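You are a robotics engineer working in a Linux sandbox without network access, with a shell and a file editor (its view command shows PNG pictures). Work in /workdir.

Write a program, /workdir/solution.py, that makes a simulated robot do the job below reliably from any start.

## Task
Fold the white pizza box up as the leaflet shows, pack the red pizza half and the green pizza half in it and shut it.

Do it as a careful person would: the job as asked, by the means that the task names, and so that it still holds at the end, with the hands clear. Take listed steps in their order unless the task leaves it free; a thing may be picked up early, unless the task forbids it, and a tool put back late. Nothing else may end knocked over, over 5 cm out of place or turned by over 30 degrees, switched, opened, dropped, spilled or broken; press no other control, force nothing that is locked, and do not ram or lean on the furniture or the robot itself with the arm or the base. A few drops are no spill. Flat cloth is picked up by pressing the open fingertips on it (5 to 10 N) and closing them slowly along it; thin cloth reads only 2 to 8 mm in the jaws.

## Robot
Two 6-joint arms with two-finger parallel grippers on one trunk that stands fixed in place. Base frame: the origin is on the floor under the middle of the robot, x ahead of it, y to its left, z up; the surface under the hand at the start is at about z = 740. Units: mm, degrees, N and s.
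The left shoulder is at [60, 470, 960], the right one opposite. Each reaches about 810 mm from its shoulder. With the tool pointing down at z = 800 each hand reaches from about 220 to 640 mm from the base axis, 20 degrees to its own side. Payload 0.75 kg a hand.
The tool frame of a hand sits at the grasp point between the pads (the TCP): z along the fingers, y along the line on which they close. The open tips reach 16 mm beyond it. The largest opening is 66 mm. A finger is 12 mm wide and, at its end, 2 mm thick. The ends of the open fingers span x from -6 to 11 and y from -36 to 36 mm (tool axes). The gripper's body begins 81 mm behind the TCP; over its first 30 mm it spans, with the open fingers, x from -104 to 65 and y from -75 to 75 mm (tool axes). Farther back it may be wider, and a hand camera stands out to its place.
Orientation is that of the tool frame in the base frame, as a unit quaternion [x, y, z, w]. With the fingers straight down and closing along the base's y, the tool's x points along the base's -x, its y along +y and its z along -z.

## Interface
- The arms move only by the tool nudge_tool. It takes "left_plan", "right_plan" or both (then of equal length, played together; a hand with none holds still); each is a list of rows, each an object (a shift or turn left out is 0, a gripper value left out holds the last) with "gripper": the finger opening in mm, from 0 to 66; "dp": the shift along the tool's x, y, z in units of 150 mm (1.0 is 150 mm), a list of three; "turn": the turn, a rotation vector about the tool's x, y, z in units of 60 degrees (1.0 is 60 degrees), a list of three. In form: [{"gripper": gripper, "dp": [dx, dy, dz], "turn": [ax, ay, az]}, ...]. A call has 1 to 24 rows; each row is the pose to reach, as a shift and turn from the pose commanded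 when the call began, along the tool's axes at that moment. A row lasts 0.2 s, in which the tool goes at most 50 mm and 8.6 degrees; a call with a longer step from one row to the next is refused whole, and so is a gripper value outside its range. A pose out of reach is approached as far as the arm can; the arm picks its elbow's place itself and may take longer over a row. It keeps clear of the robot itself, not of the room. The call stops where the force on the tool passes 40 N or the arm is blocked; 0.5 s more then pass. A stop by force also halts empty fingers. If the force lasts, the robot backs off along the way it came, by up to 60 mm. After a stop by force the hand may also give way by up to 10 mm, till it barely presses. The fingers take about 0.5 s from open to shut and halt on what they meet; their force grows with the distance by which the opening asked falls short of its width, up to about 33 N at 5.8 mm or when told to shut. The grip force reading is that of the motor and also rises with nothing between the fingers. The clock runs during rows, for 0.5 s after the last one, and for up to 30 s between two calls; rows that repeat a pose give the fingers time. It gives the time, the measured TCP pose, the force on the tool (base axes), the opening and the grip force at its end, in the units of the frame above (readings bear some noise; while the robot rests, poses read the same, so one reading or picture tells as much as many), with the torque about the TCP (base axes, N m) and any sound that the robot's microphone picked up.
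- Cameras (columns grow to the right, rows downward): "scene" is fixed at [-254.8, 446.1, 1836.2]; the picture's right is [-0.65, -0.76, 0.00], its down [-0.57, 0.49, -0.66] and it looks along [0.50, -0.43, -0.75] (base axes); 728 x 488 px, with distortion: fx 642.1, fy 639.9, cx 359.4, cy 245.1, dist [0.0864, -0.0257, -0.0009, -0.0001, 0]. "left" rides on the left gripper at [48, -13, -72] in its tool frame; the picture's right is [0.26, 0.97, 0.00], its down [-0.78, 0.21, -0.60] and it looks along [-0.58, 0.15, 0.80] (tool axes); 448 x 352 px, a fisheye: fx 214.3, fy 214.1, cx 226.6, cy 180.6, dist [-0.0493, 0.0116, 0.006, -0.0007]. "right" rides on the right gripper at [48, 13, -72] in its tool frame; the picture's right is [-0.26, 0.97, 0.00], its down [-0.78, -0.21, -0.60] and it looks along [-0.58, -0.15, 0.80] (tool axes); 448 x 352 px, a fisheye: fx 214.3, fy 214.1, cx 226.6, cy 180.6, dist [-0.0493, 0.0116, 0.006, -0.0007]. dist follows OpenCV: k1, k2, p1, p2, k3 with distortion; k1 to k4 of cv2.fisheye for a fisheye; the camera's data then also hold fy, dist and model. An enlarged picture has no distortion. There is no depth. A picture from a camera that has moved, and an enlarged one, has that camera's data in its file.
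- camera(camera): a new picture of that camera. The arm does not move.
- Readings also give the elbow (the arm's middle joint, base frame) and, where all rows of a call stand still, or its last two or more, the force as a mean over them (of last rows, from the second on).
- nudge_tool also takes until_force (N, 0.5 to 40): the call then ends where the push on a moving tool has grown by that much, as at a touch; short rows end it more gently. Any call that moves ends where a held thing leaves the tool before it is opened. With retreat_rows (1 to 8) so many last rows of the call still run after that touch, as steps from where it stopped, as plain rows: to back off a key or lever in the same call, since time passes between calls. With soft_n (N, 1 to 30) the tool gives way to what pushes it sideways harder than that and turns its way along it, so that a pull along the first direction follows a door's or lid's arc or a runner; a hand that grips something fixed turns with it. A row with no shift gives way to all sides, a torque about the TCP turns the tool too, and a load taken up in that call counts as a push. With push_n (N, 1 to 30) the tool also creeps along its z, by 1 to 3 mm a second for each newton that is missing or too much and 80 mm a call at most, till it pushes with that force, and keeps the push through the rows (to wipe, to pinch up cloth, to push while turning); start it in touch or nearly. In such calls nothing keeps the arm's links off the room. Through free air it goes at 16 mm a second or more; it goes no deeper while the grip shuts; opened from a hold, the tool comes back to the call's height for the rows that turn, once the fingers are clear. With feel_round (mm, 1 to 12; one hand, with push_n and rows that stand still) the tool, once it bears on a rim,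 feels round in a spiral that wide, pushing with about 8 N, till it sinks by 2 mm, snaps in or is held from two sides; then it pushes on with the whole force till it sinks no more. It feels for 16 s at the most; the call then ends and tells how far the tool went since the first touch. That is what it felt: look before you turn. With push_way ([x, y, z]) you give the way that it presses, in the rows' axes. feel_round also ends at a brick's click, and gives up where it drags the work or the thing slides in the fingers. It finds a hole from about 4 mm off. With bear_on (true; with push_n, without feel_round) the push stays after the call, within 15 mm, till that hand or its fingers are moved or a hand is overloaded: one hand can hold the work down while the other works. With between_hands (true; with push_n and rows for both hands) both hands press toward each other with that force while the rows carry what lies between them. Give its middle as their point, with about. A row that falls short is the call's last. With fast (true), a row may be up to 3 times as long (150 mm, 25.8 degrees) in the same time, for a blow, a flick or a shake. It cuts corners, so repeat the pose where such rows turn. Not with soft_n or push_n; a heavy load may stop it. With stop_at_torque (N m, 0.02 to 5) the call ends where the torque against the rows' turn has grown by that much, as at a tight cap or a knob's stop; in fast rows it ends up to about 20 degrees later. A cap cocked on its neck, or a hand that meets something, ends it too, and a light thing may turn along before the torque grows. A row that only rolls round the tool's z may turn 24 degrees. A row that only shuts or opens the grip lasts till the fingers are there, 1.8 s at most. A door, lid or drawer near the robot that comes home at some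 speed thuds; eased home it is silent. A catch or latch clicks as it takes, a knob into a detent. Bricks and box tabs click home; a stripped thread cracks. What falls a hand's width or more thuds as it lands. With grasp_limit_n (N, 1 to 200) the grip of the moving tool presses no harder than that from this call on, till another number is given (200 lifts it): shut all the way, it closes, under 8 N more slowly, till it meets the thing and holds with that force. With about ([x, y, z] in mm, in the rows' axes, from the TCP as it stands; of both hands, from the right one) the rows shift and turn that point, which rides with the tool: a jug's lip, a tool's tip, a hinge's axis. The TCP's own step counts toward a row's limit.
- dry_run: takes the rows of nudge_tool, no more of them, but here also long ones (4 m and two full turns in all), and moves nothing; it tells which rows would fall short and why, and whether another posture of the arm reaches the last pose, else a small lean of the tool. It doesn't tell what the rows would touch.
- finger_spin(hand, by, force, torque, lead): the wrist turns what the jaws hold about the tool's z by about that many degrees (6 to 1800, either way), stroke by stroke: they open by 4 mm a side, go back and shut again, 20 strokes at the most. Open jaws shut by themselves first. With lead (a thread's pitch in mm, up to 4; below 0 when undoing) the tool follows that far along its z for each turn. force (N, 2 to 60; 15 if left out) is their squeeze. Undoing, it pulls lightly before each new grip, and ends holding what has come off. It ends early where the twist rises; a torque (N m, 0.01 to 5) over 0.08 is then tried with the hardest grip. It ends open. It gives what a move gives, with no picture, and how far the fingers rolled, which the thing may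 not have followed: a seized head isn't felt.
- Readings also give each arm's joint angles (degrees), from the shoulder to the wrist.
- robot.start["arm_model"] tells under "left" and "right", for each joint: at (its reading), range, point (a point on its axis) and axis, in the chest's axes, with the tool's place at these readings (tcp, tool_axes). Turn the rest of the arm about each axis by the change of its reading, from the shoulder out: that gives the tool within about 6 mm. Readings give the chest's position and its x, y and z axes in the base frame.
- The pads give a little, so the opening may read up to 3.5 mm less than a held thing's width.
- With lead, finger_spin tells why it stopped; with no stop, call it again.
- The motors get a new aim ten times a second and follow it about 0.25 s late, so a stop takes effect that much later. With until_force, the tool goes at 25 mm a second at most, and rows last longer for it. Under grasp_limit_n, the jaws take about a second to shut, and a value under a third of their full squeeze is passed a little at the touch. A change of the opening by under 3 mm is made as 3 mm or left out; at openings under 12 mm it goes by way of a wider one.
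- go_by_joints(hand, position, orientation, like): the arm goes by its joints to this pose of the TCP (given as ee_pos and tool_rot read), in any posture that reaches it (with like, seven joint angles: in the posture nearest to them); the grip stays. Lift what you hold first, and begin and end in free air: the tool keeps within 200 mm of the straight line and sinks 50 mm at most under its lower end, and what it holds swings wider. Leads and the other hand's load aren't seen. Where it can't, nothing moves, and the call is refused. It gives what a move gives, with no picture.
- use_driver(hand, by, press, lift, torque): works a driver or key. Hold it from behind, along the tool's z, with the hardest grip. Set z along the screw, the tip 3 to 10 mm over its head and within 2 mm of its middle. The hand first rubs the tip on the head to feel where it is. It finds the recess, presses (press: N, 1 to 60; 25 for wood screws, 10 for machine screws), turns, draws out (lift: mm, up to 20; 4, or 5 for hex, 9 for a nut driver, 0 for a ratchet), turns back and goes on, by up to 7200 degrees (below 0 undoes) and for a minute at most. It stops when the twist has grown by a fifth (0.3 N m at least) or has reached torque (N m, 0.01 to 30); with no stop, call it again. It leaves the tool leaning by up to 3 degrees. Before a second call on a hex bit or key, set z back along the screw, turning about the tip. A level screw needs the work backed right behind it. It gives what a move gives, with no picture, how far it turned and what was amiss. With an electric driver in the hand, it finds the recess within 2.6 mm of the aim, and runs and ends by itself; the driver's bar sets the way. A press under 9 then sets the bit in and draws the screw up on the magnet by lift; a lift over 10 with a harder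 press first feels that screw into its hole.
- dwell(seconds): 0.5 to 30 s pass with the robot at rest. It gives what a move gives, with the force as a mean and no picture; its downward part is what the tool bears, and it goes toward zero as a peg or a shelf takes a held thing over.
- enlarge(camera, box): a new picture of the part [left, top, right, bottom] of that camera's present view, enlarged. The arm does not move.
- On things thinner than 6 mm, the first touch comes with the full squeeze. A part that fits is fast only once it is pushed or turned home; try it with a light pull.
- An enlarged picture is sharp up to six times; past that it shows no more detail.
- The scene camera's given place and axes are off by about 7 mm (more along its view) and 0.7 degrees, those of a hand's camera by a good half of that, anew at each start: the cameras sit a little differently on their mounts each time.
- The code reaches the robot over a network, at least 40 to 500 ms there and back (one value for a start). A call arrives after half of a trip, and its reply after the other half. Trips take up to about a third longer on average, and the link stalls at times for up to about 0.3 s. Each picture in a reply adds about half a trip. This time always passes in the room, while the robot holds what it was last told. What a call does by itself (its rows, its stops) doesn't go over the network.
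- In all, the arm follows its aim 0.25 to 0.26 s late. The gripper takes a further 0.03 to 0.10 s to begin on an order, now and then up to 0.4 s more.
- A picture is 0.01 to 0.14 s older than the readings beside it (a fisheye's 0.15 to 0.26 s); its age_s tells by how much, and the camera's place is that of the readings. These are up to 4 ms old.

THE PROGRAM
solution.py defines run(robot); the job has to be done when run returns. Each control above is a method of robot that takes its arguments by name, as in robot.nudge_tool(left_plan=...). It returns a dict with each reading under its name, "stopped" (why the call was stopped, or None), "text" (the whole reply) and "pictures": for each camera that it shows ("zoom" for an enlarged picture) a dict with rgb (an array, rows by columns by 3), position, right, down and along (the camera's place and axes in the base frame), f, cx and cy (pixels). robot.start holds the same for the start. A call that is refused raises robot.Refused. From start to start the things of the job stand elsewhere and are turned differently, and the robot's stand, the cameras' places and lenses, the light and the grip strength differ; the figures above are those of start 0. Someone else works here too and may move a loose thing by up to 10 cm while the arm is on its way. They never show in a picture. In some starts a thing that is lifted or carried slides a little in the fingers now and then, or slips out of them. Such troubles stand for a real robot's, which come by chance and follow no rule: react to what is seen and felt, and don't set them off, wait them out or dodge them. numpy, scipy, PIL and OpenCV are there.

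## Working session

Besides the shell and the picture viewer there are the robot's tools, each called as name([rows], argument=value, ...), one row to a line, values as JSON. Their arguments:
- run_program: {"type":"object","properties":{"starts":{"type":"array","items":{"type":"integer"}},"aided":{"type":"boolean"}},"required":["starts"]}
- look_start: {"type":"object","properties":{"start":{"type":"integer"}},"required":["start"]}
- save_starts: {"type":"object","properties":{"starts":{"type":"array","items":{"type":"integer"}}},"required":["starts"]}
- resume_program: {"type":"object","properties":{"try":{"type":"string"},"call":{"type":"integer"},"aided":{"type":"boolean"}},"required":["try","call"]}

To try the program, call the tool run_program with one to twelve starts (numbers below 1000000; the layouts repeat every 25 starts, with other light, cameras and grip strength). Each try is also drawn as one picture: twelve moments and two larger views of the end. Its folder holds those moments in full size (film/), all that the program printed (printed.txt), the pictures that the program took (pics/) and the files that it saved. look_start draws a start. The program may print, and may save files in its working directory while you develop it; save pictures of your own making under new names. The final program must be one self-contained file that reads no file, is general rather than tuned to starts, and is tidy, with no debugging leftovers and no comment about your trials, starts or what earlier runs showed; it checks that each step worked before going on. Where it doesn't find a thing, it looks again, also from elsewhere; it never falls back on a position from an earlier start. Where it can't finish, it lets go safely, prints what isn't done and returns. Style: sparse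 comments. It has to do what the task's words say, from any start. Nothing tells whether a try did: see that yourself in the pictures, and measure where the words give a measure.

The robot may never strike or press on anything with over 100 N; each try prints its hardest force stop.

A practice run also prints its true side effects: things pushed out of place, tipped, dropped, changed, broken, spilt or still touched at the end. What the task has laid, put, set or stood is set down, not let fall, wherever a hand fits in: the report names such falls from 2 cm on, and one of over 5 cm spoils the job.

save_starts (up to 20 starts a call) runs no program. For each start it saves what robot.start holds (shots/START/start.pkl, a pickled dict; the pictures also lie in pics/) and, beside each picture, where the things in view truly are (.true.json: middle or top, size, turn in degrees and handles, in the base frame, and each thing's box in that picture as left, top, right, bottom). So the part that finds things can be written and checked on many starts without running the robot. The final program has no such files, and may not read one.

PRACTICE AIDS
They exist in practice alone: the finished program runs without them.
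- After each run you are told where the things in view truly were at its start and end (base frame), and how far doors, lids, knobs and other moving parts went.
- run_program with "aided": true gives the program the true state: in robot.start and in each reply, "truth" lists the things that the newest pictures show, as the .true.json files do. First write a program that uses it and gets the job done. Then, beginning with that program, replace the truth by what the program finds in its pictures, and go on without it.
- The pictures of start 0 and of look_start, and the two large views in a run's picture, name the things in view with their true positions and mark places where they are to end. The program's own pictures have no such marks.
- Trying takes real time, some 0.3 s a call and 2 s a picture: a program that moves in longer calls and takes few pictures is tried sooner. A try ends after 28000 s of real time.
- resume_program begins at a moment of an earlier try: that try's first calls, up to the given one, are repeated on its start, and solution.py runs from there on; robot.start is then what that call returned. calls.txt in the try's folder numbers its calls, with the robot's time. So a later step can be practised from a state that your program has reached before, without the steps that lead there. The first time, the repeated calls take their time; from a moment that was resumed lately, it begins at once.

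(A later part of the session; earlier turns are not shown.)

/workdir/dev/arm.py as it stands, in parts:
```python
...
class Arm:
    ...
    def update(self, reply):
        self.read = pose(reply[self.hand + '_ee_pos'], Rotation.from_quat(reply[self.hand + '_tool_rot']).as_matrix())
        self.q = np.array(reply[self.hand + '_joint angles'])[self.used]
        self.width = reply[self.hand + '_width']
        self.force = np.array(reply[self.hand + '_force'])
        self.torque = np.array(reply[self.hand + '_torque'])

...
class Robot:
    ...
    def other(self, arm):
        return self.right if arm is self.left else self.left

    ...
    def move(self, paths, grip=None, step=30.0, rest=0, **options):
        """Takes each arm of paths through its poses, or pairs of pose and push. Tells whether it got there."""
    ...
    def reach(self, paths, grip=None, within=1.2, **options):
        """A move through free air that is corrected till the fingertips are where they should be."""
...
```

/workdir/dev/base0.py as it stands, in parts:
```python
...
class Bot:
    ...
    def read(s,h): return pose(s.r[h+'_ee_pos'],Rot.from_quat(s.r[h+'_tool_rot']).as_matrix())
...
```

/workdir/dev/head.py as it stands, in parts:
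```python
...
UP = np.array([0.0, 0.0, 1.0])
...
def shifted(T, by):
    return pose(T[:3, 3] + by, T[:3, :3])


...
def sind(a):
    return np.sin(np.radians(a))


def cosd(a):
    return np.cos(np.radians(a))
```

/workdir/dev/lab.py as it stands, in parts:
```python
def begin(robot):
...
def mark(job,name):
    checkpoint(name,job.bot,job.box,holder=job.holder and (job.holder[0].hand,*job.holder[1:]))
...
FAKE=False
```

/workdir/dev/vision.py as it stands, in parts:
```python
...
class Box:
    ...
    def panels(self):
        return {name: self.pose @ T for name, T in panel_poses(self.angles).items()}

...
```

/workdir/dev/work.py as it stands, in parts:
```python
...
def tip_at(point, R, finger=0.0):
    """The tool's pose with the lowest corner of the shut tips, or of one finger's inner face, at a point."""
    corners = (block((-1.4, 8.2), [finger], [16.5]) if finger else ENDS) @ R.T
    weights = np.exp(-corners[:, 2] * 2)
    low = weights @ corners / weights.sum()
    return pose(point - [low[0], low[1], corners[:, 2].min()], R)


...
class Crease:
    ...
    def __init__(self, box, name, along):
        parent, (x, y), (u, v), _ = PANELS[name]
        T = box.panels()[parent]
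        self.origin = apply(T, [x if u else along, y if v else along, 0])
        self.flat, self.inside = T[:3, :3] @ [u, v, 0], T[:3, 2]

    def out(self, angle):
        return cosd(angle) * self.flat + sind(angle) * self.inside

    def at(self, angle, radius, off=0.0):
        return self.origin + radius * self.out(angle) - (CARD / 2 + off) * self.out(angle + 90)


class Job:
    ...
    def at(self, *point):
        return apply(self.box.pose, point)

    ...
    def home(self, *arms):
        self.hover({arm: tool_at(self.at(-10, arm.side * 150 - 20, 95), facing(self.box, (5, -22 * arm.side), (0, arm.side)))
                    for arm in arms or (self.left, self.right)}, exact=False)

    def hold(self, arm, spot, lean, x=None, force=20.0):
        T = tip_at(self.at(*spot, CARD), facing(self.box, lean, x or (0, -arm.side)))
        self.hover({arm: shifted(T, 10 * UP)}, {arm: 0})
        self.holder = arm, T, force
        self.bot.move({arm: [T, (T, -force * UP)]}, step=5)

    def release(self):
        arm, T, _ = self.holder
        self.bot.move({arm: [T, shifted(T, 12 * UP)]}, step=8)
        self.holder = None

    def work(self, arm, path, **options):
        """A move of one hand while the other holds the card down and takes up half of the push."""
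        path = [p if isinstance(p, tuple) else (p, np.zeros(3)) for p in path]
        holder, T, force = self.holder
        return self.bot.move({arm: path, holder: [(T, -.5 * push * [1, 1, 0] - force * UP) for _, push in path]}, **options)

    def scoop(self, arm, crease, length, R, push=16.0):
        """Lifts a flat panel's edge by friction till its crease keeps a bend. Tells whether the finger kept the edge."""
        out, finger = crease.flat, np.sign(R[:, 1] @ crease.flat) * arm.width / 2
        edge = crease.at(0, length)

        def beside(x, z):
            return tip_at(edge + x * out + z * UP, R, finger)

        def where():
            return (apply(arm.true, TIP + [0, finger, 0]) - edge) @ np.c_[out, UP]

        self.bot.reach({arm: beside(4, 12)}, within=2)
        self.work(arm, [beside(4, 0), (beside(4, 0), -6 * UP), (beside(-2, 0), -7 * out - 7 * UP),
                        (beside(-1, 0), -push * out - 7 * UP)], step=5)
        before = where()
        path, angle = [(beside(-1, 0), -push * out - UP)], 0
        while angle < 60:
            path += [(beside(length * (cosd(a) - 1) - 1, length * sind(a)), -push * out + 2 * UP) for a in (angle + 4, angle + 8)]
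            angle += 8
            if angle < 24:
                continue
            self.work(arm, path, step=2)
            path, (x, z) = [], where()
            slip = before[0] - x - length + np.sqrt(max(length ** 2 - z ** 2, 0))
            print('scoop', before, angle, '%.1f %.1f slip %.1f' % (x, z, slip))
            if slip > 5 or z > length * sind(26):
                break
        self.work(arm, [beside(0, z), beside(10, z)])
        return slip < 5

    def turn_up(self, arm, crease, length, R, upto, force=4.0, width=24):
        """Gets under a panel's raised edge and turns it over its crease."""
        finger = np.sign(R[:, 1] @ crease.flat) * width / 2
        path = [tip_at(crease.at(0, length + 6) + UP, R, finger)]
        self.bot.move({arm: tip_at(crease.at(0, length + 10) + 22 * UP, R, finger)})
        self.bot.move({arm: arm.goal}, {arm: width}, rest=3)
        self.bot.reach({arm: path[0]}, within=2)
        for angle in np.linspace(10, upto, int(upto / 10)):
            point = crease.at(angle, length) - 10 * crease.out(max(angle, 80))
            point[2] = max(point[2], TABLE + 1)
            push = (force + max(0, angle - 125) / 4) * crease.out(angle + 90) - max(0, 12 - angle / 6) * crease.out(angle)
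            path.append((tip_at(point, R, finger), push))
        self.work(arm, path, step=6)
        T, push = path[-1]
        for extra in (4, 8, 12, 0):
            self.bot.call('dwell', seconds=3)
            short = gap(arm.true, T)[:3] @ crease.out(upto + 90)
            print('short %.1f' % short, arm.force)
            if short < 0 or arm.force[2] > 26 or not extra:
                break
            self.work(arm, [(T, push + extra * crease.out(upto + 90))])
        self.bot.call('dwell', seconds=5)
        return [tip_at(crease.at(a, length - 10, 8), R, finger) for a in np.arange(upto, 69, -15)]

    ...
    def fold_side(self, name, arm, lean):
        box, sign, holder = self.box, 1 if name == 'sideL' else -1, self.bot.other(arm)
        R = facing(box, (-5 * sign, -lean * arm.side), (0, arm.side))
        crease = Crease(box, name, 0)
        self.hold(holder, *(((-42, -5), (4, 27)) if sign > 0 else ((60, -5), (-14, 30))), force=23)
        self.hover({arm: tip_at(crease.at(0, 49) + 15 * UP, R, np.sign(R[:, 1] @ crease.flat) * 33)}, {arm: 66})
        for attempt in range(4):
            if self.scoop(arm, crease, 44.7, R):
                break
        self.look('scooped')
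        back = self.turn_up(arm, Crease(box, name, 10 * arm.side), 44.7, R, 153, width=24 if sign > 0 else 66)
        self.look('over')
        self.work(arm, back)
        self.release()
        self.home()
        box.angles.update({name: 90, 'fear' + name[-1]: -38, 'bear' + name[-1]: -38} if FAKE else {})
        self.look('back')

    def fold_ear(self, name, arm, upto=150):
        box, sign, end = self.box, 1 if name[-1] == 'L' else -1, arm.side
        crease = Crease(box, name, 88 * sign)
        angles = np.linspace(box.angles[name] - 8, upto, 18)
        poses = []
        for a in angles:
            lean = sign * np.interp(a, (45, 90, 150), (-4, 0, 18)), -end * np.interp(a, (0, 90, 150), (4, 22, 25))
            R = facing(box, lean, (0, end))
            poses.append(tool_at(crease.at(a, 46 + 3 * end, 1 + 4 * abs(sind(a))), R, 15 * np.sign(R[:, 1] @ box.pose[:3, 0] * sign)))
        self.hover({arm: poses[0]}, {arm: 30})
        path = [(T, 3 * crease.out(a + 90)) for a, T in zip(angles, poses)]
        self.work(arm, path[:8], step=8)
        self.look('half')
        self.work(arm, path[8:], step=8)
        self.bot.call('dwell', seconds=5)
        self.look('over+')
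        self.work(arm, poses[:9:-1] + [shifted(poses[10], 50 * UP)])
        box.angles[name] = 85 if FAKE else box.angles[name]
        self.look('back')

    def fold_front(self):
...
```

```bash
cd /workdir && cat dev/dbg.py dev/lab.py dev/e12.py dev/e13.py fake.py; ls runs; ls runs/034*; cat runs/034*/printed.txt | tail -70
```

```text
import pickle
np.set_printoptions(precision=1, suppress=True, linewidth=220)
SHORT={'lid':'lid','right lid wing':'wingR','left lid wing':'wingL','inner wall':'inner','wall top':'top','lid flap':'flap','front wall':'front','back wall':'back','right back ear':'bearR','left back ear':'bearL','right front ear':'fearR','left front ear':'fearL','left side':'sideL','right side':'sideR'}
def truth_box(tr,box=None):
    box=box.copy() if box else Box(np.eye(4)); box.known=[]
    for x in tr or []:
        if x['name']=='white pizza box':
            box.pose=planar(*x['centre'][:2],x['yaw']-180); box.tilt=x['tilt']; box.z=x['centre'][2]; box.known.append('base')
        elif x['name'][16:] in SHORT and 'now' in x: box.angles[SHORT[x['name'][16:]]]=x['now']; box.known.append(SHORT[x['name'][16:]])
    return box
def overlay(view,box,name,scale=2):
    im=cv2.resize(view.rgb.astype(np.uint8)[...,::-1],None,fx=scale,fy=scale,interpolation=cv2.INTER_CUBIC)
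    c,_=cv2.findContours(cv2.resize(view.hidden,None,fx=scale,fy=scale),cv2.RETR_LIST,cv2.CHAIN_APPROX_SIMPLE); cv2.drawContours(im,c,-1,(255,120,0),1)
    own,_,uv,n,faint=box.edges(view)
    for p,f in zip(uv,faint): cv2.circle(im,tuple(int(round(v)) for v in (p+.5)*scale-.5),1,(0,140,255) if f else (0,255,0),-1)
    if name: cv2.imwrite(name,im)
    return im
def save_state(bot,**k):
    return dict(arms={h:{n:getattr(a,n) for n in ('offsets','base','mount','bias','aim','goal','zero','limits','points','axes','tool','used')} for h,a in bot.arms.items()},**k)
import base64
STATE=None
def checkpoint(name,bot,box,**k):
    r=bot.call('dwell',seconds=.5)
    pickle.dump(dict(clock=r['clock'],arms={h:a.__dict__ for h,a in bot.arms.items()},box=(box.pose,box.angles),frame=bot.frame,**k),open(f'ck_{name}.pkl','wb'))
def restore(robot):
    s=pickle.loads(base64.b64decode(STATE)); bot=Robot.__new__(Robot); bot.robot=robot; bot.heard=''; bot.arms={}
    for h in HANDS:
        a=Arm.__new__(Arm); a.__dict__=dict(push=np.zeros(3))|s['arms'][h]; bot.arms[h]=a
    bot.left,bot.right=bot.arms.values()
    return bot,Box(*s['box']),s
def tell(bot,box,label='',look=None):
    r=bot.call('camera',camera=look) if look else bot.last
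    t=truth_box(r.get('truth'),box)
    rel=inv(box.pose)@shifted(t.pose,getattr(bot,'frame',0))
    print(label,'| box',rel[:2,3],'%.0f'%np.degrees(np.arctan2(rel[1,0],rel[0,0])),*(['tilt',t.tilt,'z',t.z] if getattr(t,'tilt',0) else []),' '.join(f'{n}={t.angles[n]:.1f}' for n in HINGES if n in t.known and abs(t.angles[n])>.9 and (abs(t.angles[n]-box.angles[n])>.6 or label[:1]=='!')),
          *([f'| {a.hand[0]} {apply(inv(box.pose),a.tip)} F{(box.pose[:3,:3].T@a.force).round()} w{a.width:.0f}' for a in bot.arms.values()] if label[-1:]=='+' else []),bot.heard)
    bot.heard=''
    return t
from scipy.optimize import nnls
def hull_gap(A,B):
    if (np.maximum(A.min(0)-B.max(0),B.min(0)-A.max(0))>60).any(): return 60.
    D=(A[:,None]-B).reshape(-1,3)
    w,r=nnls(np.vstack([D.T,np.full(len(D),1e3)]),np.r_[0,0,0,1e3])
    return float(np.linalg.norm(D.T@w/w.sum()))
PARTS=['f+','f-','rail','cam','body','dummy']
def hands_gap(TL,wl,TR,wr):
    return min((hull_gap(apply(TL,a),apply(TR,b)),PARTS[i],PARTS[j]) for i,a in enumerate(hand_parts(wl,1)) for j,b in enumerate(hand_parts(wr,-1)))
_move=Robot.move
def checked_move(self,paths,grip=None,**k):
    n=max(len(p) if isinstance(p,list) else 1 for p in paths.values()); worst=(99,)
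    for i in range(n):
        T={}
        for a in self.arms.values():
            p=paths.get(a,a.goal); p=p[min(i,len(p)-1)] if isinstance(p,list) else p
            T[a]=p[0] if isinstance(p,tuple) else p
        w={a:(grip or {}).get(a,a.width) for a in T}
        worst=min(worst,hands_gap(T[self.left],w[self.left],T[self.right],w[self.right]),*[surround(T[a],w[a],a.side) for a in paths])
    if worst[0]<4: print('  !! close %.0f %s %s'%worst)
    return _move(self,paths,grip,**k)
Robot.move=checked_move
PLATFORM=block((-200,182),(-700,700),(790,835))
def slabs(box):
    P=box.panels()
    return {n:apply(P[n],[(x,y,z) for x,y in PANELS[n][3] for z in (-1.5,1.5)]) for n in NAMES}
def surround(T,w,side,box=None,fingers=False):
    """Smallest gap of the hand's body to platform, table and (if given) box panels."""
    out=[]
    for i,h in enumerate(hand_parts(w,side)):
        h=apply(T,h); out.append((hull_gap(h,PLATFORM),PARTS[i],'platform'))
        if i>1: out.append((h[:,2].min()-TABLE,PARTS[i],'table'))
        if box and (i>1 or fingers): out+=[(hull_gap(h,s),PARTS[i],n) for n,s in slabs(box).items()]
    return min(out)


def begin(robot):
    if STATE:
        bot,box,s=restore(robot); bot.frame=s.get('frame',np.array([6.2,-3,0])); bot.last=robot.start; job=Job(bot,box)
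        if s.get('holder'): job.holder=(bot.arms[s['holder'][0]],*s['holder'][1:])
        return job
    bot=Robot(robot)
    box=truth_box(robot.start['truth'])
    for a in bot.arms.values(): bot.swing(a,tool_at(apply(box.pose,[-20,a.side*170-50,200]),tilted((0,-15*a.side),[a.side,1,0])))
    calibrate(bot,box)
    bot.frame=box.pose[:3,3]-truth_box(robot.start['truth']).pose[:3,3]
    job=Job(bot,box); mark(job,'cal')
    return job
def mark(job,name):
    checkpoint(name,job.bot,job.box,holder=job.holder and (job.holder[0].hand,*job.holder[1:]))
def truth_look(self,label='',look=None):
    t=tell(self.bot,self.box,label,look)
    if 'base' in t.known: self.box.pose=shifted(t.pose,self.bot.frame)
    self.box.angles=t.angles
Job.look=truth_look
FAKE=False
def run(robot):
    job=begin(robot); bot=job.bot; L,R=bot.left,bot.right
    job.look('top','right')
    job.fold_side('sideR',L,12)
    job.fold_side('sideL',L,22); mark(job,'sides')
    for arm,spot,names in ((R,(0,55),('bearL','bearR')),(L,(0,-92),('fearL','fearR'))):
        job.hold(bot.other(arm),spot,(0,30*arm.side))
        for n in names: job.fold_ear(n,arm)
        job.release(); job.home()
    mark(job,'ears'); job.look('!','scene')
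def run(robot):
    job=begin(robot); bot=job.bot; L,R=bot.left,bot.right
    job.look('top','left')
    job.home(); job.fold_front()
    bot.move({L:L.goal},grip={L:30},rest=3); job.look('open+')
    job.home(L); job.release(); job.home(); mark(job,'rolled'); job.look('!','left'); job.look('!','right')
"""Kinematic dry run of solution.py (needs an embedded checkpoint)."""
import sys,types,traceback
g={}; exec(compile(open('/workdir/solution.py').read(),'solution.py','exec'),g); globals().update(g)
def where():
    return '<'.join(f'{f.name}:{f.lineno}' for f in traceback.extract_stack()[::-1] if f.filename=='solution.py' and f.name not in('reach','work','hover','checked_move'))[:70]
def fmove(self,paths,grip=None,step=30.,rest=0,**o):
    paths={a:[p if isinstance(p,tuple) else (p,np.zeros(3)) for p in (v if isinstance(v,list) else [v])] for a,v in paths.items()}
    worst=(99,); notes=set()
    for a,w in (grip or {}).items(): a.width=w
    for k in range(max(map(len,paths.values()))):
        A={a:p[min(k,len(p)-1)] for a,p in paths.items()}
        n=int(max(max(np.linalg.norm(gap(a.goal,A[a][0])[:3])/25,np.linalg.norm(gap(a.goal,A[a][0])[3:])/8) for a in paths))+1
        for t in np.arange(1,n+1)/n:
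            for a in paths:
                T=blend(a.goal,A[a][0],t); q,miss=a.joints_for(T,a.q); a.q=q; a.read=a.aim=a.forward(q)[0]
                if miss>3: notes.add(f'{a.hand} MISS q={q.round()}') if not any('MISS' in s for s in notes) else 0
                if abs(q[4])<14: notes.add(f'{a.hand} q5 small')
                if q[2]<22: notes.add(f'{a.hand} stretched')
                if abs(q[5])>165 or abs(q[3])>165: notes.add(f'{a.hand} roll limit')
                worst=min(worst,surround(T,a.width,a.side,JOB[0].box if JOB else None))
            if k%2==0 or t<1 or k==max(map(len,paths.values()))-1:
                hl,hr=self.left.parts(),self.right.parts()
                worst=min(worst,min((hull_gap(x,y),(PARTS+['up','fore'])[i],(PARTS+['up','fore'])[j]) for i,x in enumerate(hl) for j,y in enumerate(hr)))
        for a in paths: a.goal,a.push=A[a][0],np.asarray(A[a][1],float)
    if worst[0]<8: notes.add('gap %.0f %s-%s'%worst)
    if notes: print('  **',where(),*notes)
    return True
JOB=[]
Robot.move=fmove
Robot.reach=lambda self,paths,grip=None,**k:fmove(self,paths,grip)
def fswing(self,arm,T):
    arm.q,miss=arm.joints_for(T,posture(arm,T)); arm.goal=T; arm.read=arm.aim=arm.forward(arm.q)[0]
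    if miss>3: print('  ** swing miss',where())
Robot.swing=fswing
Robot.call=lambda self,name,**k:dict(text='',stopped=None,clock=0)
def flook(self,*a,**k): JOB[:]=[self]
Job.look=flook
def fslide(self,target):
    self.box.pose=target
if hasattr(Job,'slide') and 'slide' not in sys.argv: Job.slide=fslide
_init=Job.__init__
def init(self,*a,**k): _init(self,*a,**k); JOB[:]=[self]
Job.__init__=init
g['mark']=lambda job,name:print('mark',name); g['print']=lambda *a,**k:None
g['tell']=lambda bot,box,*a,**k:box
g['FAKE']=True
g['run'](types.SimpleNamespace(start={}))
003_start5
004_start9
005_start11
005_start17
006_start11
007_start11
007_start3
008_start11
009_start9
010_start9
011_start9
012_start9
013_start9
014_start9
015_start9
016_start9
017_start9
018_start9
019_start9
020_start9
021_start9
022_start9
023_start9
024_start9
025_start9
026_start9
027_start9
028_start9
029_start9
030_start9
031_start9
032_start9
033_start9
034_start9
calls.txt
ck_ears.pkl
ck_sides.pkl
film
film.png
pics
printed.txt
solution.py
top | box [0. 0.] -0  
scoop [0.4 0. ] 24 -3.3 18.2 slip -0.2
scoop [0.4 0. ] 32 -10.7 30.2 slip -0.7
scooped | box [1. 0.] -0 sideR=17.0 
short -2.6 [-6.   3.4  9.6]
over | box [0. 0.] -0 sideR=156.9 fearR=-66.4 bearR=-66.4 
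back | box [0. 0.] -0 sideR=92.6 fearR=-35.6 bearR=-35.7 
scoop [3.  1.4] 24 -2.4 16.6 slip 2.2
scoop [3.  1.4] 32 -5.3 22.9 slip 1.9
scooped | box [1. 1.] -0 sideL=10.2 
short -21.0 [ 5.5 -2.6  8.6]
over | box [-0.  1.] 1 sideL=10.8 
back | box [0. 0.] 0  
half | box [ 0. -1.] 0 sideL=6.3 
over+ | box [0. 0.] 0  | l [-0.8 52.3  4.9] F[-2.  3. 21.] w0 | r [ 65.3 -31.1  14.7] F[2. 1. 2.] w30 
back | box [0. 0.] 0  
half | box [0. 0.] 0 bearR=37.8 
over+ | box [0. 0.] 0 sideR=86.3 bearR=149.3 | l [-0.6 51.9  4.8] F[-4.  3. 20.] w0 | r [-34.1 -28.   10.2] F[-3. -7.  5.] w30 
back | box [0. 0.] 0 bearR=87.2 
half | box [1. 0.] 0  
over+ | box [0. 0.] 0  | l [60.6 26.3 12.5] F[ 2. -0.  3.] w30 | r [ -1.1 -87.9   5.3] F[-4. -7. 27.] w0 
back | box [0. 0.] 0  
half | box [0. 0.] 0 fearR=36.7 
over+ | box [0. 0.] 0 fearR=156.6 | l [-39.6  24.2   9.2] F[-5.  8.  6.] w30 | r [ -1.1 -87.8   5.3] F[-2. -1. 18.] w0 
back | box [0. 0.] 0 fearR=91.8 
! | box [0. 0.] 0 sideR=86.0 fearR=91.8 bearR=87.2 
```

View /workdir/start0/pics/000_scene.png

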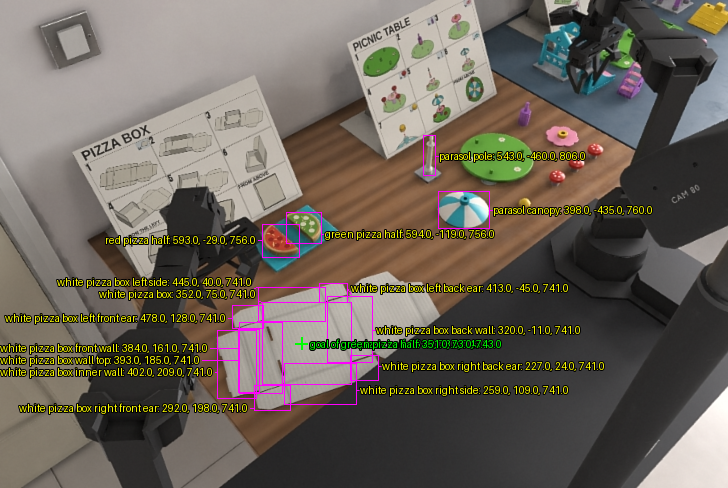

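```bash
cd /workdir && python3 - <<'E'
s=open('dev/work.py').read()
a=s.index("        path = [tip_at(crease.at(0, length + 6) + UP, R, finger)]")
b=s.index("        T, push = path[-1]")
s=s[:a]+'''        start, out = self.box.angles[crease.name], crease.flat
        self.bot.move({arm: tip_at(crease.at(0, length + 10) + 22 * UP, R, finger)})
        self.bot.move({arm: arm.goal}, {arm: width}, rest=3)
        outside, touch = (tip_at(crease.at(0, r), R, finger) for r in (length + 5, length * cosd(start)))
        self.bot.reach({arm: shifted(outside, 8 * UP)}, within=2)
        self.work(arm, [outside, (outside, -5 * UP), (touch, -8 * out - 5 * UP), (touch, -14 * out - 3 * UP)], step=5)
        self.look('touch+')
        path = []
        for angle in np.linspace(start + 5, upto, int(upto / 8)):
            depth = np.interp(angle, (35, 65), (min(10, length * sind(start)), 10))
            point = crease.at(angle, length) - depth * crease.out(max(angle, 80))
            push = (force + max(0, angle - 125) / 4) * crease.out(angle + 90) - max(0, 16 - angle / 4.5) * crease.out(angle)
            path.append((tip_at(point, R, finger), push))
        self.work(arm, path[:4], step=4)
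        self.look('lifted+')
        self.work(arm, path[4:], step=6)
'''+s[b:]
s=s.replace("        T = box.panels()[parent]\n","        T, self.name = box.panels()[parent], name\n")
s=s.replace("if slip > 5 or z > length * sind(26):","if slip > 5 or z - before[1] > length * sind(31):")
s=s.replace("        self.look('scooped')\n        back","        box.angles[name] = 14 if FAKE else 0\n        self.look('scooped')\n        back")
open('dev/work.py','w').write(s)
E
./mk @033/placed work dbg lab e12 && python3 fake.py
```

```text
033_start9 [['55', '72.4', 's', 'dwell']]
  ** turn_up:823<fold_side:865<run:1023 gap 5 rail-cam
  ** turn_up:831<fold_side:865<run:1023 gap 5 rail-cam
  ** turn_up:831<fold_side:865<run:1023 gap 5 rail-cam
  ** turn_up:831<fold_side:865<run:1023 gap 5 rail-cam
mark sides
mark ears
```

resume_program(try="033_start9", call=55, aided=true)

```text
start 9: the program ran to its end; ended at 345 s after 126 calls; force stops 0; side effects: none; picture: runs/035_start9/film.png
truly, at the start (base frame, mm): white pizza box middle [383.0, 38.0, 741.0], turned 174.0 degrees; red pizza half middle [574.0, 71.0, 756.0], turned 92.0 degrees; white pizza box inside top [383.0, 36.0, 743.0], turned 174.0 degrees; green pizza half middle [576.0, -19.0, 756.0], turned -88.0 degrees; white pizza box lid middle [364.0, -139.0, 741.0], turned to 0.0 degrees (shut 90.0, open 0.0); white pizza box lid flap middle [355.0, -221.0, 741.0], turned to 0.0 degrees (shut 90.0, open 0.0); white pizza box left lid wing middle [452.0, -152.0, 741.0], turned to 0.0 degrees (shut 90.0, open 0.0); white pizza box right front ear middle [295.0, 142.0, 741.0], turned to -0.0 degrees (shut 90.0, open 0.0); white pizza box right lid wing middle [275.0, -132.0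, 741.0], turned to 0.0 degrees (shut 90.0, open 0.0); white pizza box back wall middle [373.0, -53.0, 741.0], turned to -0.0 degrees (shut 90.0, open 0.0); white pizza box front wall middle [393.0, 129.0, 741.0], turned to -0.0 degrees (shut 90.0, open 0.0); white pizza box wall top middle [396.0, 155.0, 741.0], turned to -0.0 degrees (shut 90.0, open 0.0); white pizza box right side middle [284.0, 49.0, 741.0], turned to -0.0 degrees (shut 90.0, open 0.0); white pizza box inner wall middle [399.0, 180.0, 741.0], turned to 0.0 degrees (shut 90.0, open 0.0); white pizza box left back ear middle [471.0, -63.0, 741.0], turned to 0.0 degrees (shut 90.0, open 0.0); white pizza box right back ear middle [275.0, -42.0, 741.0], turned to 0.0 degrees (shut 90.0, open 0.0)
truly, at the end (base frame, mm): white pizza box middle [366.0, 32.0, 742.0], turned 180.0 degrees; red pizza half middle [574.0, 71.0, 756.0], turned 92.0 degrees; green pizza half middle [576.0, -19.0, 756.0], turned -88.0 degrees; white pizza box inner wall middle [366.0, 175.0, 742.0], turned to -0.0 degrees (shut 90.0, open 0.0); white pizza box wall top middle [366.0, 150.0, 742.0], turned to 0.1 degrees (shut 90.0, open 0.0); white pizza box lid middle [365.0, -146.0, 742.0], turned to 0.1 degrees (shut 90.0, open 0.0); white pizza box right front ear middle [316.0, 97.0, 766.0], turned to 91.7 degrees (shut 90.0, open 0.0); white pizza box front wall middle [366.0, 124.0, 742.0], turned to -0.0 degrees (shut 90.0, open 0.0); white pizza box right lid wing middle [276.0, -149.0, 742.0], turned to 0.0 degrees (shut 90.0, open 0.0); white pizza box back wall middle [365.0, -59.0, 742.0], turned to -0.0 degrees (shut 90.0, open 0.0); white pizza box lid flap middle [365.0, -228.0, 742.0], turned to 0.1 degrees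 (shut 90.0, open 0.0); white pizza box right back ear middle [313.0, -35.0, 766.0], turned to 87.0 degrees (shut 90.0, open 0.0); white pizza box left lid wing middle [454.0, -149.0, 742.0], turned to 0.0 degrees (shut 90.0, open 0.0); white pizza box left front ear middle [465.0, 126.0, 744.0], turned to -0.4 degrees (shut 90.0, open 0.0); white pizza box right side middle [287.0, 32.0, 764.0], turned to 85.6 degrees (shut 90.0, open 0.0); white pizza box left back ear middle [464.0, -59.0, 744.0], turned to 0.1 degrees (shut 90.0, open 0.0)
truly, parts that move: white pizza box lid turns from 90 (shut) to 0 (open) degrees: 0 at the start, 0 to 0.1 on the way, 0.1 at the end; white pizza box lid flap turns from 90 (shut) to 0 (open) degrees: 0 at the start, 0 to 0.1 on the way, 0.1 at the end; white pizza box left lid wing turns from 90 (shut) to 0 (open) degrees: 0 at the start, 0 to 0 on the way, 0 at the end; white pizza box right front ear turns from 90 (shut) to 0 (open) degrees: -0 at the start, -59.4 to 156.5 on the way, 91.7 at the end; white pizza box right lid wing turns from 90 (shut) to 0 (open) degrees: 0 at the start, 0 to 0 on the way, 0 at the end; white pizza box back wall turns from 90 (shut) to 0 (open) degrees: -0 at the start, -0 to 0.5 on the way, -0 at the end; white pizza box front wall turns from 90 (shut) to 0 (open) degrees: -0 at the start, -0 to -0 on the way, -0 at the end; white pizza box wall top turns from 90 (shut) to 0 (open) degrees: -0 at the start, -0 to 0.1 on the way, 0.1 at the end
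top | box [0. 0.] -0  
scoop [0.4 0. ] 24 -4.2 19.8 slip -0.1
scoop [0.4 0. ] 32 -10.2 29.7 slip -0.7
scooped | box [1. 0.] -0 sideR=15.9 
touch+ | box [0. 0.] -0 sideR=17.0 | l [-85.8   6.    3.4] F[-12.   5.  -1.] w66 | r [59.7 -1.1  5.1] F[ 4. -5. 29.] w0 
lifted+ | box [0. 0.] -0 sideR=39.5 | l [-78.    6.4  18.8] F[-5. -1. -7.] w66 | r [59.8 -1.   4.9] F[ 9.  6. 21.] w0 
short -1.6 [-9.1  4.5 11.6]
over | box [0. 0.] -0 sideL=1.0 sideR=154.8 fearR=-59.4 bearR=-59.3 
back | box [0. 0.] -0 sideR=91.3 fearR=-31.0 bearR=-31.1 
scoop [2.7 1.3] 24 -2.7 15.2 slip 2.6
scoop [2.7 1.3] 32 -5.9 22.8 slip 2.3
scoop [2.7 1.3] 40 -10.3 29.8 slip 1.5
scooped | box [0. 0.] -0 sideL=16.3 
touch+ | box [-0.  1.] -0  | l [108.3   5.3   3. ] F[19. -5.  5.] w26 | r [-42.7   0.5   5.6] F[-6.  2. 20.] w0 
lifted+ | box [0. 0.] 1 sideL=12.9 | l [92.6  4.4 17.4] F[ 7. -5. -2.] w24 | r [-42.9  -0.4   5.5] F[-3.  1. 32.] w0 
short -21.1 [ 4.7 -2.8  9.3]
over | box [0. 0.] 0  
back | box [0. 0.] 0  
half | box [0. 0.] 0 sideL=7.5 
over+ | box [0. 0.] 0  | l [ 0.9 51.   5.1] F[ 4. -2. 16.] w0 | r [ 63.5 -33.2  14.1] F[2. 1. 2.] w30 
back | box [0. 0.] 0  
half | box [0. 0.] 0 bearR=40.6 
over+ | box [0. 0.] 0 sideR=85.3 bearR=148.6 | l [ 0.8 50.9  5. ] F[-2.  0. 14.] w0 | r [-34.5 -29.4  10.2] F[-5. -9.  6.] w30 
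back | box [0. 0.] 0 bearR=87.0 
half | box [0. 0.] 0  
over+ | box [0. 0.] 0  | l [64.2 25.9 17.8] F[1. 0. 4.] w30 | r [ -0.9 -88.    5.2] F[-1. -2. 24.] w0 
back | box [0. 0.] 0  
half | box [0. 0.] 0 tilt 1 z 742.0 sideR=86.1 fearR=39.0 
over+ | box [0. 0.] 0 fearR=156.5 | l [-39.6  24.5   9.5] F[-5.  7.  3.] w30 | r [ -1.  -87.9   5.2] F[ 1.  2. 14.] w0 
back | box [0. 0.] 0 fearR=91.7 
! | box [1. 0.] 0 sideR=85.6 fearR=91.7 bearR=87.0
```

```bash
cd /workdir && python3 - <<'E'
s=open('dev/work.py').read()
s=s.replace("""        finger = np.sign(R[:, 1] @ crease.flat) * width / 2
        start, out = self.box.angles[crease.name], crease.flat
        self.bot.move({arm: tip_at(crease.at(0, length + 10) + 22 * UP, R, finger)})
        self.bot.move({arm: arm.goal}, {arm: width}, rest=3)
""","""        finger = np.sign(R[:, 1] @ crease.flat) * arm.width / 2
        start, out = self.box.angles[crease.name], crease.flat
""")
s=s.replace("""        path = []
        for angle in np.linspace(start + 5, upto, int(upto / 8)):
""","""        path = []
        for angle in np.linspace(start + 5, upto, 19):
            if len(path) == 8:
                finger = np.sign(finger) * width / 2
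""")
s=s.replace("""        self.work(arm, path[:4], step=4)
        self.look('lifted+')
        self.work(arm, path[4:], step=6)
""","""        self.work(arm, path[:8], step=4)
        self.look('lifted+')
        self.work(arm, path[8:], grip={arm: width}, step=8)
""")
open('dev/work.py','w').write(s)
E
./mk @033/placed work dbg lab e12 && python3 fake.py
```

```text
033_start9 [['55', '72.4', 's', 'dwell']]
  ** turn_up:823<fold_side:865<run:1023 gap 5 rail-cam
  ** turn_up:831<fold_side:865<run:1023 gap 5 rail-cam
  ** turn_up:831<fold_side:865<run:1023 gap 5 rail-cam
  ** turn_up:831<fold_side:865<run:1023 gap 5 rail-cam
mark sides
mark ears
```

resume_program(try="033_start9", call=55, aided=true)

```text
start 9: the program ran to its end; ended at 345 s after 120 calls; force stops 1, the hardest at 53 N; side effects: none; picture: runs/036_start9/film.png
truly, at the start (base frame, mm): white pizza box middle [383.0, 38.0, 741.0], turned 174.0 degrees; red pizza half middle [574.0, 71.0, 756.0], turned 92.0 degrees; white pizza box inside top [383.0, 36.0, 743.0], turned 174.0 degrees; green pizza half middle [576.0, -19.0, 756.0], turned -88.0 degrees; white pizza box lid middle [364.0, -139.0, 741.0], turned to 0.0 degrees (shut 90.0, open 0.0); white pizza box lid flap middle [355.0, -221.0, 741.0], turned to 0.0 degrees (shut 90.0, open 0.0); white pizza box left lid wing middle [452.0, -152.0, 741.0], turned to 0.0 degrees (shut 90.0, open 0.0); white pizza box right front ear middle [295.0, 142.0, 741.0], turned to -0.0 degrees (shut 90.0, open 0.0); white pizza box right lid wing middle [275.0, -132.0, 741.0], turned to 0.0 degrees (shut 90.0, open 0.0); white pizza box back wall middle [373.0, -53.0, 741.0], turned to -0.0 degrees (shut 90.0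, open 0.0); white pizza box front wall middle [393.0, 129.0, 741.0], turned to -0.0 degrees (shut 90.0, open 0.0); white pizza box wall top middle [396.0, 155.0, 741.0], turned to -0.0 degrees (shut 90.0, open 0.0); white pizza box right side middle [284.0, 49.0, 741.0], turned to -0.0 degrees (shut 90.0, open 0.0); white pizza box inner wall middle [399.0, 180.0, 741.0], turned to 0.0 degrees (shut 90.0, open 0.0); white pizza box left back ear middle [471.0, -63.0, 741.0], turned to 0.0 degrees (shut 90.0, open 0.0); white pizza box right back ear middle [275.0, -42.0, 741.0], turned to 0.0 degrees (shut 90.0, open 0.0)
truly, at the end (base frame, mm): white pizza box middle [372.0, 44.0, 742.0], turned -174.0 degrees; red pizza half middle [574.0, 71.0, 756.0], turned 92.0 degrees; white pizza box inside top [372.0, 43.0, 743.0], turned -174.0 degrees; green pizza half middle [576.0, -19.0, 756.0], turned -88.0 degrees; white pizza box inner wall middle [356.0, 187.0, 742.0], turned to -0.0 degrees (shut 90.0, open 0.0); white pizza box lid middle [392.0, -133.0, 742.0], turned to 0.1 degrees (shut 90.0, open 0.0); white pizza box wall top middle [359.0, 161.0, 742.0], turned to 0.1 degrees (shut 90.0, open 0.0); white pizza box right front ear middle [316.0, 103.0, 765.0], turned to 93.3 degrees (shut 90.0, open 0.0); white pizza box front wall middle [362.0, 136.0, 742.0], turned to 0.0 degrees (shut 90.0, open 0.0); white pizza box left front ear middle [413.0, 122.0, 765.0], turned to 77.0 degrees (shut 90.0, open 0.0); white pizza box right lid wing middle [304.0, -145.0, 742.0], turned to 0.1 degrees (shut 90.0, open 0.0); white pizza box back wall middle [382.0, -47.0, 742.0], turned to -0.0 degrees (shut 90.0, open 0.0); white pizza box lid flap middle [401.0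, -214.0, 742.0], turned to 0.1 degrees (shut 90.0, open 0.0); white pizza box right back ear middle [327.0, -25.0, 765.0], turned to 93.3 degrees (shut 90.0, open 0.0); white pizza box left lid wing middle [480.0, -126.0, 742.0], turned to 0.1 degrees (shut 90.0, open 0.0); white pizza box left back ear middle [475.0, -29.0, 763.0], turned to -42.1 degrees (shut 90.0, open 0.0)
truly, parts that move: white pizza box lid turns from 90 (shut) to 0 (open) degrees: 0 at the start, 0 to 0.3 on the way, 0.1 at the end; white pizza box lid flap turns from 90 (shut) to 0 (open) degrees: 0 at the start, 0 to 0.1 on the way, 0.1 at the end; white pizza box left lid wing turns from 90 (shut) to 0 (open) degrees: 0 at the start, 0 to 0.1 on the way, 0.1 at the end; white pizza box right front ear turns from 90 (shut) to 0 (open) degrees: -0 at the start, -67.3 to 159.2 on the way, 93.3 at the end; white pizza box right lid wing turns from 90 (shut) to 0 (open) degrees: 0 at the start, 0 to 0.1 on the way, 0.1 at the end; white pizza box back wall turns from 90 (shut) to 0 (open) degrees: -0 at the start, -0 to 0.1 on the way, -0 at the end; white pizza box front wall turns from 90 (shut) to 0 (open) degrees: -0 at the start, -0 to 0.1 on the way, 0 at the end; white pizza box wall top turns from 90 (shut) to 0 (open) degrees: -0 at the start, -0 to 0.1 on the way, 0.1 at the end
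top | box [0. 0.] -0  
scoop [0.4 0.3] 24 -3.7 19.7 slip -0.5
scoop [0.4 0.3] 32 -10.3 29.5 slip -0.4
scooped | box [1. 0.] -0 sideR=17.2 
touch+ | box [0. 0.] -0 sideR=18.3 | l [-84.6   6.5   4. ] F[-12.   5.  -1.] w66 | r [59.9 -1.2  5.4] F[ 4. -5. 28.] w0 
lifted+ | box [0. 0.] -0 sideR=70.0 | l [-58.8   6.4  33. ] F[-5.  4. -4.] w66 | r [60.1 -1.2  5.3] F[-2. -3. 22.] w0 
short -3.1 [-6.1  4.4 11. ]
over | box [1. 0.] -0 sideL=1.0 sideR=157.2 fearR=-67.3 bearR=-67.3 
back | box [-1. -0.] -0 sideR=92.7 fearR=-36.1 bearR=-36.1 
scoop [1.  1.3] 24 -3.5 16.9 slip 1.2
scoop [1.  1.3] 32 -7.3 24.8 slip 0.8
scooped | box [0. 0.] -0 sideL=11.6 
touch+ | box [0. 0.] -0  | l [86.8  6.1  4.2] F[10.  1.  2.] w66 | r [-40.6   0.7   5.7] F[-7.  0. 20.] w0 
lifted+ | box [0. 0.] -0 sideL=68.5 | l [60.3  5.7 37.2] F[14. -8. -4.] w66 | r [-40.7   0.7   5.9] F[-0.  0. 30.] w0 
short 2.0 [ 4.5 -1.  14.4]
short -5.1 [ 6.9 -2.7 12.1]
over | box [0. 0.] -0 sideL=159.5 fearL=-74.8 bearL=-74.8 
back | box [0. 0.] -0 fearL=-41.9 bearL=-41.9 
half | box [0. 0.] 1 sideL=93.6 
stopped: stopped in row 7 (right hand): the force on the tool passed its limit at 53 N (the readings are from after the stop); the commanded pose is now the measured one
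over+ | box [5. 6.] 4  | l [ 1.7 54.8  4.8] F[-3.  3.  2.] w0 | r [ 62.9 -97.4   3.8] F[-1.  0.  0.] w30 
back | box [1.6 8.9] 2 sideL=89.6 
half | box [-0.1 -1. ] 0 sideR=93.3 bearR=41.0 
over+ | box [ 0.9 -1.1] 0 sideR=88.5 bearR=159.1 | l [ 1.3 38.9  5. ] F[-2.  1.  9.] w0 | r [-39.7 -23.3  10.7] F[-9. -9.  3.] w30 
back | box [0. 0.] 0 bearR=93.3 
half | box [0. 0.] 0 fearL=44.3 
over+ | box [0. 0.] 0 sideL=87.5 fearL=153.3 | l [34.5 21.3 12.9] F[-3.  7.  3.] w30 | r [  1.4 -89.2   5.2] F[ 2. -1. 24.] w0 
back | box [0. 0.] 0 fearL=89.8 
half | box [0. 0.] 0 sideR=88.8 fearR=39.8 
over+ | box [0. 0.] 0 fearR=159.2 | l [-41.   21.5   9.8] F[-4.  7.  2.] w30 | r [  1.5 -89.1   5.1] F[-1. -1. 17.] w0 
back | box [0. 0.] 0 sideR=87.5 fearL=77.0 fearR=93.3 
! | box [0. 0.] 0 fearL=77.0 fearR=93.3 bearL=-42.1 bearR=93.3
```

```bash
cd /workdir && python3 - <<'E'
s=open('dev/work.py').read()
s=s.replace("""        box.angles.update({name: 90, 'fear' + name[-1]: -38, 'bear' + name[-1]: -38} if FAKE else {})""","""        box.angles.update({name: 92, 'fear' + name[-1]: -38, 'bear' + name[-1]: -38})""")
s=s.replace("""        self.work(arm, path[:8], step=8)
        self.look('half')
        self.work(arm, path[8:], step=8)
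""","""        self.work(arm, path, step=8)
""")
s=s.replace("""        self.work(arm, poses[:9:-1] + [shifted(poses[10], 50 * UP)])
        box.angles[name] = 85 if FAKE else box.angles[name]
""","""        away = shifted(poses[-4], 20 * crease.out(angles[-4]))
        self.work(arm, [poses[-4], away, shifted(away, 50 * UP)])
        box.angles[name] = 88
""")
s=s.replace("        self.look('touch+')\n","").replace("        self.look('lifted+')\n","")
s=s.replace("            print('scoop', before, angle, '%.1f %.1f slip %.1f' % (x, z, slip))\n","")
s=s.replace("        box.angles[name] = 14 if FAKE else 0\n","        box.angles[name] = 14\n")
open('dev/work.py','w').write(s)
E
./mk @036/sides work dbg lab e12
cat > dev/e13.py <<'E'
def run(robot):
    job=begin(robot); bot=job.bot; L,R=bot.left,bot.right
    job.box.angles.update(sideL=93,sideR=92)
    job.look('top','left')
    for arm,spot,names in ((R,(0,55),('bearL','bearR')),(L,(0,-92),('fearL','fearR'))):
        job.hold(bot.other(arm),spot,(0,30*arm.side))
        for n in names: job.fold_ear(n,arm)
        job.release(); job.home()
    mark(job,'ears'); job.look('!','left')
    job.fold_front()
    bot.move({L:L.goal},grip={L:30},rest=3); job.look('open+')
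    job.home(L); job.release(); job.home(); mark(job,'rolled'); job.look('!','left'); job.look('!','right')
E
./mk @036/sides work dbg lab e13 && python3 fake.py
```

```text
036_start9 [['114', '205.1', 's', 'dwell']]
036_start9 [['114', '205.1', 's', 'dwell']]
mark ears
mark front
  ** fold_front:917<run:1024 gap 6 rail-cam
  ** fold_front:917<run:1024 gap 5 rail-cam
  ** run:1025 gap 5 rail-cam
mark rolled
```

resume_program(try="036_start9", call=114, aided=true)

```text
start 9: the program ran to its end; ended at 431 s after 117 calls; force stops 0; side effects: none; picture: runs/037_start9/film.png
truly, at the start (base frame, mm): white pizza box middle [383.0, 38.0, 741.0], turned 174.0 degrees; red pizza half middle [574.0, 71.0, 756.0], turned 92.0 degrees; white pizza box inside top [383.0, 36.0, 743.0], turned 174.0 degrees; green pizza half middle [576.0, -19.0, 756.0], turned -88.0 degrees; white pizza box lid middle [364.0, -139.0, 741.0], turned to 0.0 degrees (shut 90.0, open 0.0); white pizza box lid flap middle [355.0, -221.0, 741.0], turned to 0.0 degrees (shut 90.0, open 0.0); white pizza box left lid wing middle [452.0, -152.0, 741.0], turned to 0.0 degrees (shut 90.0, open 0.0); white pizza box right front ear middle [295.0, 142.0, 741.0], turned to -0.0 degrees (shut 90.0, open 0.0); white pizza box right lid wing middle [275.0, -132.0, 741.0], turned to 0.0 degrees (shut 90.0, open 0.0); white pizza box back wall middle [373.0, -53.0, 741.0], turned to -0.0 degrees (shut 90.0, open 0.0); white pizza box front wall middle [393.0, 129.0, 741.0], turned to -0.0 degrees (shut 90.0, open 0.0); white pizza box wall top middle [396.0, 155.0, 741.0], turned to -0.0 degrees (shut 90.0, open 0.0); white pizza box right side middle [284.0, 49.0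, 741.0], turned to -0.0 degrees (shut 90.0, open 0.0); white pizza box inner wall middle [399.0, 180.0, 741.0], turned to 0.0 degrees (shut 90.0, open 0.0); white pizza box left back ear middle [471.0, -63.0, 741.0], turned to 0.0 degrees (shut 90.0, open 0.0); white pizza box right back ear middle [275.0, -42.0, 741.0], turned to 0.0 degrees (shut 90.0, open 0.0)
truly, at the end (base frame, mm): white pizza box middle [366.0, 32.0, 742.0], turned 179.0 degrees; red pizza half middle [574.0, 71.0, 756.0], turned 92.0 degrees; white pizza box inside top [366.0, 30.0, 743.0], turned 179.0 degrees; green pizza half middle [576.0, -19.0, 756.0], turned -88.0 degrees; white pizza box lid middle [364.0, -147.0, 741.0], turned to 0.0 degrees (shut 90.0, open 0.0); white pizza box inner wall middle [368.0, 175.0, 742.0], turned to 0.0 degrees (shut 90.0, open 0.0); white pizza box wall top middle [368.0, 149.0, 742.0], turned to -0.4 degrees (shut 90.0, open 0.0); white pizza box right front ear middle [318.0, 97.0, 766.0], turned to 92.2 degrees (shut 90.0, open 0.0); white pizza box front wall middle [367.0, 123.0, 742.0], turned to 0.2 degrees (shut 90.0, open 0.0); white pizza box left front ear middle [421.0, 97.0, 770.0], turned to 88.6 degrees (shut 90.0, open 0.0); white pizza box right lid wing middle [275.0, -148.0, 742.0], turned to 0.0 degrees (shut 90.0, open 0.0); white pizza box back wall middle [365.0, -60.0, 741.0], turned to -0.0 degrees (shut 90.0, open 0.0); white pizza box lid flap middle [363.0, -229.0, 742.0], turned to 0.0 degrees (shut 90.0, open 0.0); white pizza box right back ear middle [313.0, -34.0, 766.0], turned to 88.2 degrees (shut 90.0, open 0.0); white pizza box left lid wing middle [453.0, -151.0, 742.0], turned to 0.0 degrees (shut 90.0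, open 0.0); white pizza box left back ear middle [422.0, -35.0, 769.0], turned to 88.9 degrees (shut 90.0, open 0.0)
truly, parts that move: white pizza box lid turns from 90 (shut) to 0 (open) degrees: 0 at the start, 0 to 0.2 on the way, 0 at the end; white pizza box lid flap turns from 90 (shut) to 0 (open) degrees: 0 at the start, 0 to 0.1 on the way, 0 at the end; white pizza box left lid wing turns from 90 (shut) to 0 (open) degrees: 0 at the start, 0 to 0 on the way, 0 at the end; white pizza box right front ear turns from 90 (shut) to 0 (open) degrees: -0 at the start, -67.3 to 157.7 on the way, 92.2 at the end; white pizza box right lid wing turns from 90 (shut) to 0 (open) degrees: 0 at the start, 0 to 0 on the way, 0 at the end; white pizza box back wall turns from 90 (shut) to 0 (open) degrees: -0 at the start, -0 to 0.2 on the way, -0 at the end; white pizza box front wall turns from 90 (shut) to 0 (open) degrees: -0 at the start, -0 to 12.5 on the way, 0.2 at the end; white pizza box wall top turns from 90 (shut) to 0 (open) degrees: -0 at the start, -0.5 to 13.1 on the way, -0.4 at the end
top | box [0. 0.] -0  
over+ | box [0. 0.] -0 sideL=87.6 sideR=92.7 bearL=153.2 | l [ 0.6 50.4  5. ] F[-1.  2. 22.] w0 | r [ 39.9 -29.4  10.1] F[-5. -9.  5.] w30 
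back | box [0. 0.] -0 bearL=89.7 
over+ | box [0. 0.] -0 sideR=85.8 bearR=150.9 | l [ 0.4 50.2  4.9] F[-3.  2. 15.] w0 | r [-36.5 -29.3  10.4] F[-5. -9.  5.] w30 
back | box [0. 0.] -0 sideL=85.3 bearR=88.7 
over+ | box [0. 0.] -0 sideL=86.0 fearL=151.7 | l [36.2 26.5 13.1] F[-4.  6.  3.] w30 | r [ -0.7 -87.9   5.2] F[ 1. -2. 28.] w0 
back | box [0. 0.] -0 fearL=88.8 
over+ | box [0. 0.] -0 sideR=86.5 fearR=157.7 | l [-41.2  23.1  12.3] F[-6.  6.  2.] w30 | r [ -0.8 -87.8   5.2] F[-4. -3. 19.] w0 
back | box [1. 0.] -0 sideL=77.1 fearR=92.6 
! | box [0. 0.] -0 fearL=88.7 fearR=92.2 bearL=88.9 bearR=88.3 
scooped | box [0. 0.] -0  
up+ | box [0. 0.] -0  | l [-4.2 68.4 85.2] F[-6.  6.  2.] w0 | r [ -1.8 -20.4   5.6] F[ 1. -2. 22.] w0 
roll 30+ | box [-0.  1.] -0  | l [-5.5 81.7 65.5] F[-4.  4.  3.] w66 | r [ -1.7 -20.3   5.6] F[-2. -5. 20.] w0 
roll 60+ | box [0. 0.] -0  | l [-3.6 71.6 51.6] F[-5.  6.  2.] w66 | r [ -1.6 -21.3   5.6] F[-2. -2. 19.] w0 
roll 90+ | box [0. 0.] -0  | l [-3.6 68.4 33.3] F[-5.  4.  2.] w66 | r [ -1.6 -21.3   5.6] F[-6. -4. 20.] w0 
roll 115+ | box [0. 0.] -0  | l [-2.  71.9 18.9] F[ 1. -1.  3.] w66 | r [ -1.7 -21.4   5.5] F[-1.  0. 20.] w0 
shut 56+ | box [0. 0.] -0  | l [-3.  66.2 21.6] F[-2.  2. -3.] w56 | r [ -1.7 -21.3   5.6] F[-6. -4. 21.] w0 
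shut 46+ | box [0. 0.] -0  | l [-2.6 61.6 24.9] F[-4.  6.  2.] w46 | r [ -1.6 -21.3   5.6] F[-3. -2. 20.] w0 
shut 37+ | box [0. 0.] -0  | l [-1.9 57.1 24.6] F[-4.  5.  2.] w37 | r [ -1.6 -21.3   5.5] F[-1.  2. 17.] w0 
shut 30+ | box [0. 0.] -0  | l [-1.4 55.7 24.2] F[-5.  6.  2.] w30 | r [ -1.6 -21.3   5.6] F[-1. -1. 18.] w0 
shut 24+ | box [0. 0.] -0  | l [-1.4 59.  21.9] F[-4.  7.  3.] w24 | r [ -1.6 -21.3   5.6] F[-4. -3. 19.] w0 
shut 17+ | box [0. 0.] -0  | l [-1.1 61.6 19.4] F[-5.  7.  2.] w17 | r [ -1.6 -21.3   5.6] F[-4. -4. 19.] w0 
shut 11+ | box [0. 0.] -0  | l [-1.2 65.7 18. ] F[-5.  8.  2.] w11 | r [ -1.6 -21.3   5.6] F[-3. -4. 19.] w0 
shut 5+ | box [0. 0.] -0  | l [-1.2 65.2 18.2] F[-6.  5.  2.] w6 | r [ -1.6 -21.3   5.6] F[-5. -4. 18.] w0 
open+ | box [0. 0.] -0  | l [-0.8 65.4 18.2] F[-6.  6.  2.] w30 | r [ -1.6 -21.3   5.6] F[-4. -4. 18.] w0 
! | box [0. 0.] -0 fearL=88.6 fearR=92.2 bearL=88.9 bearR=88.2 
! | box [0. 0.] -0 fearL=88.6 fearR=92.2 bearL=88.9 bearR=88.2
```

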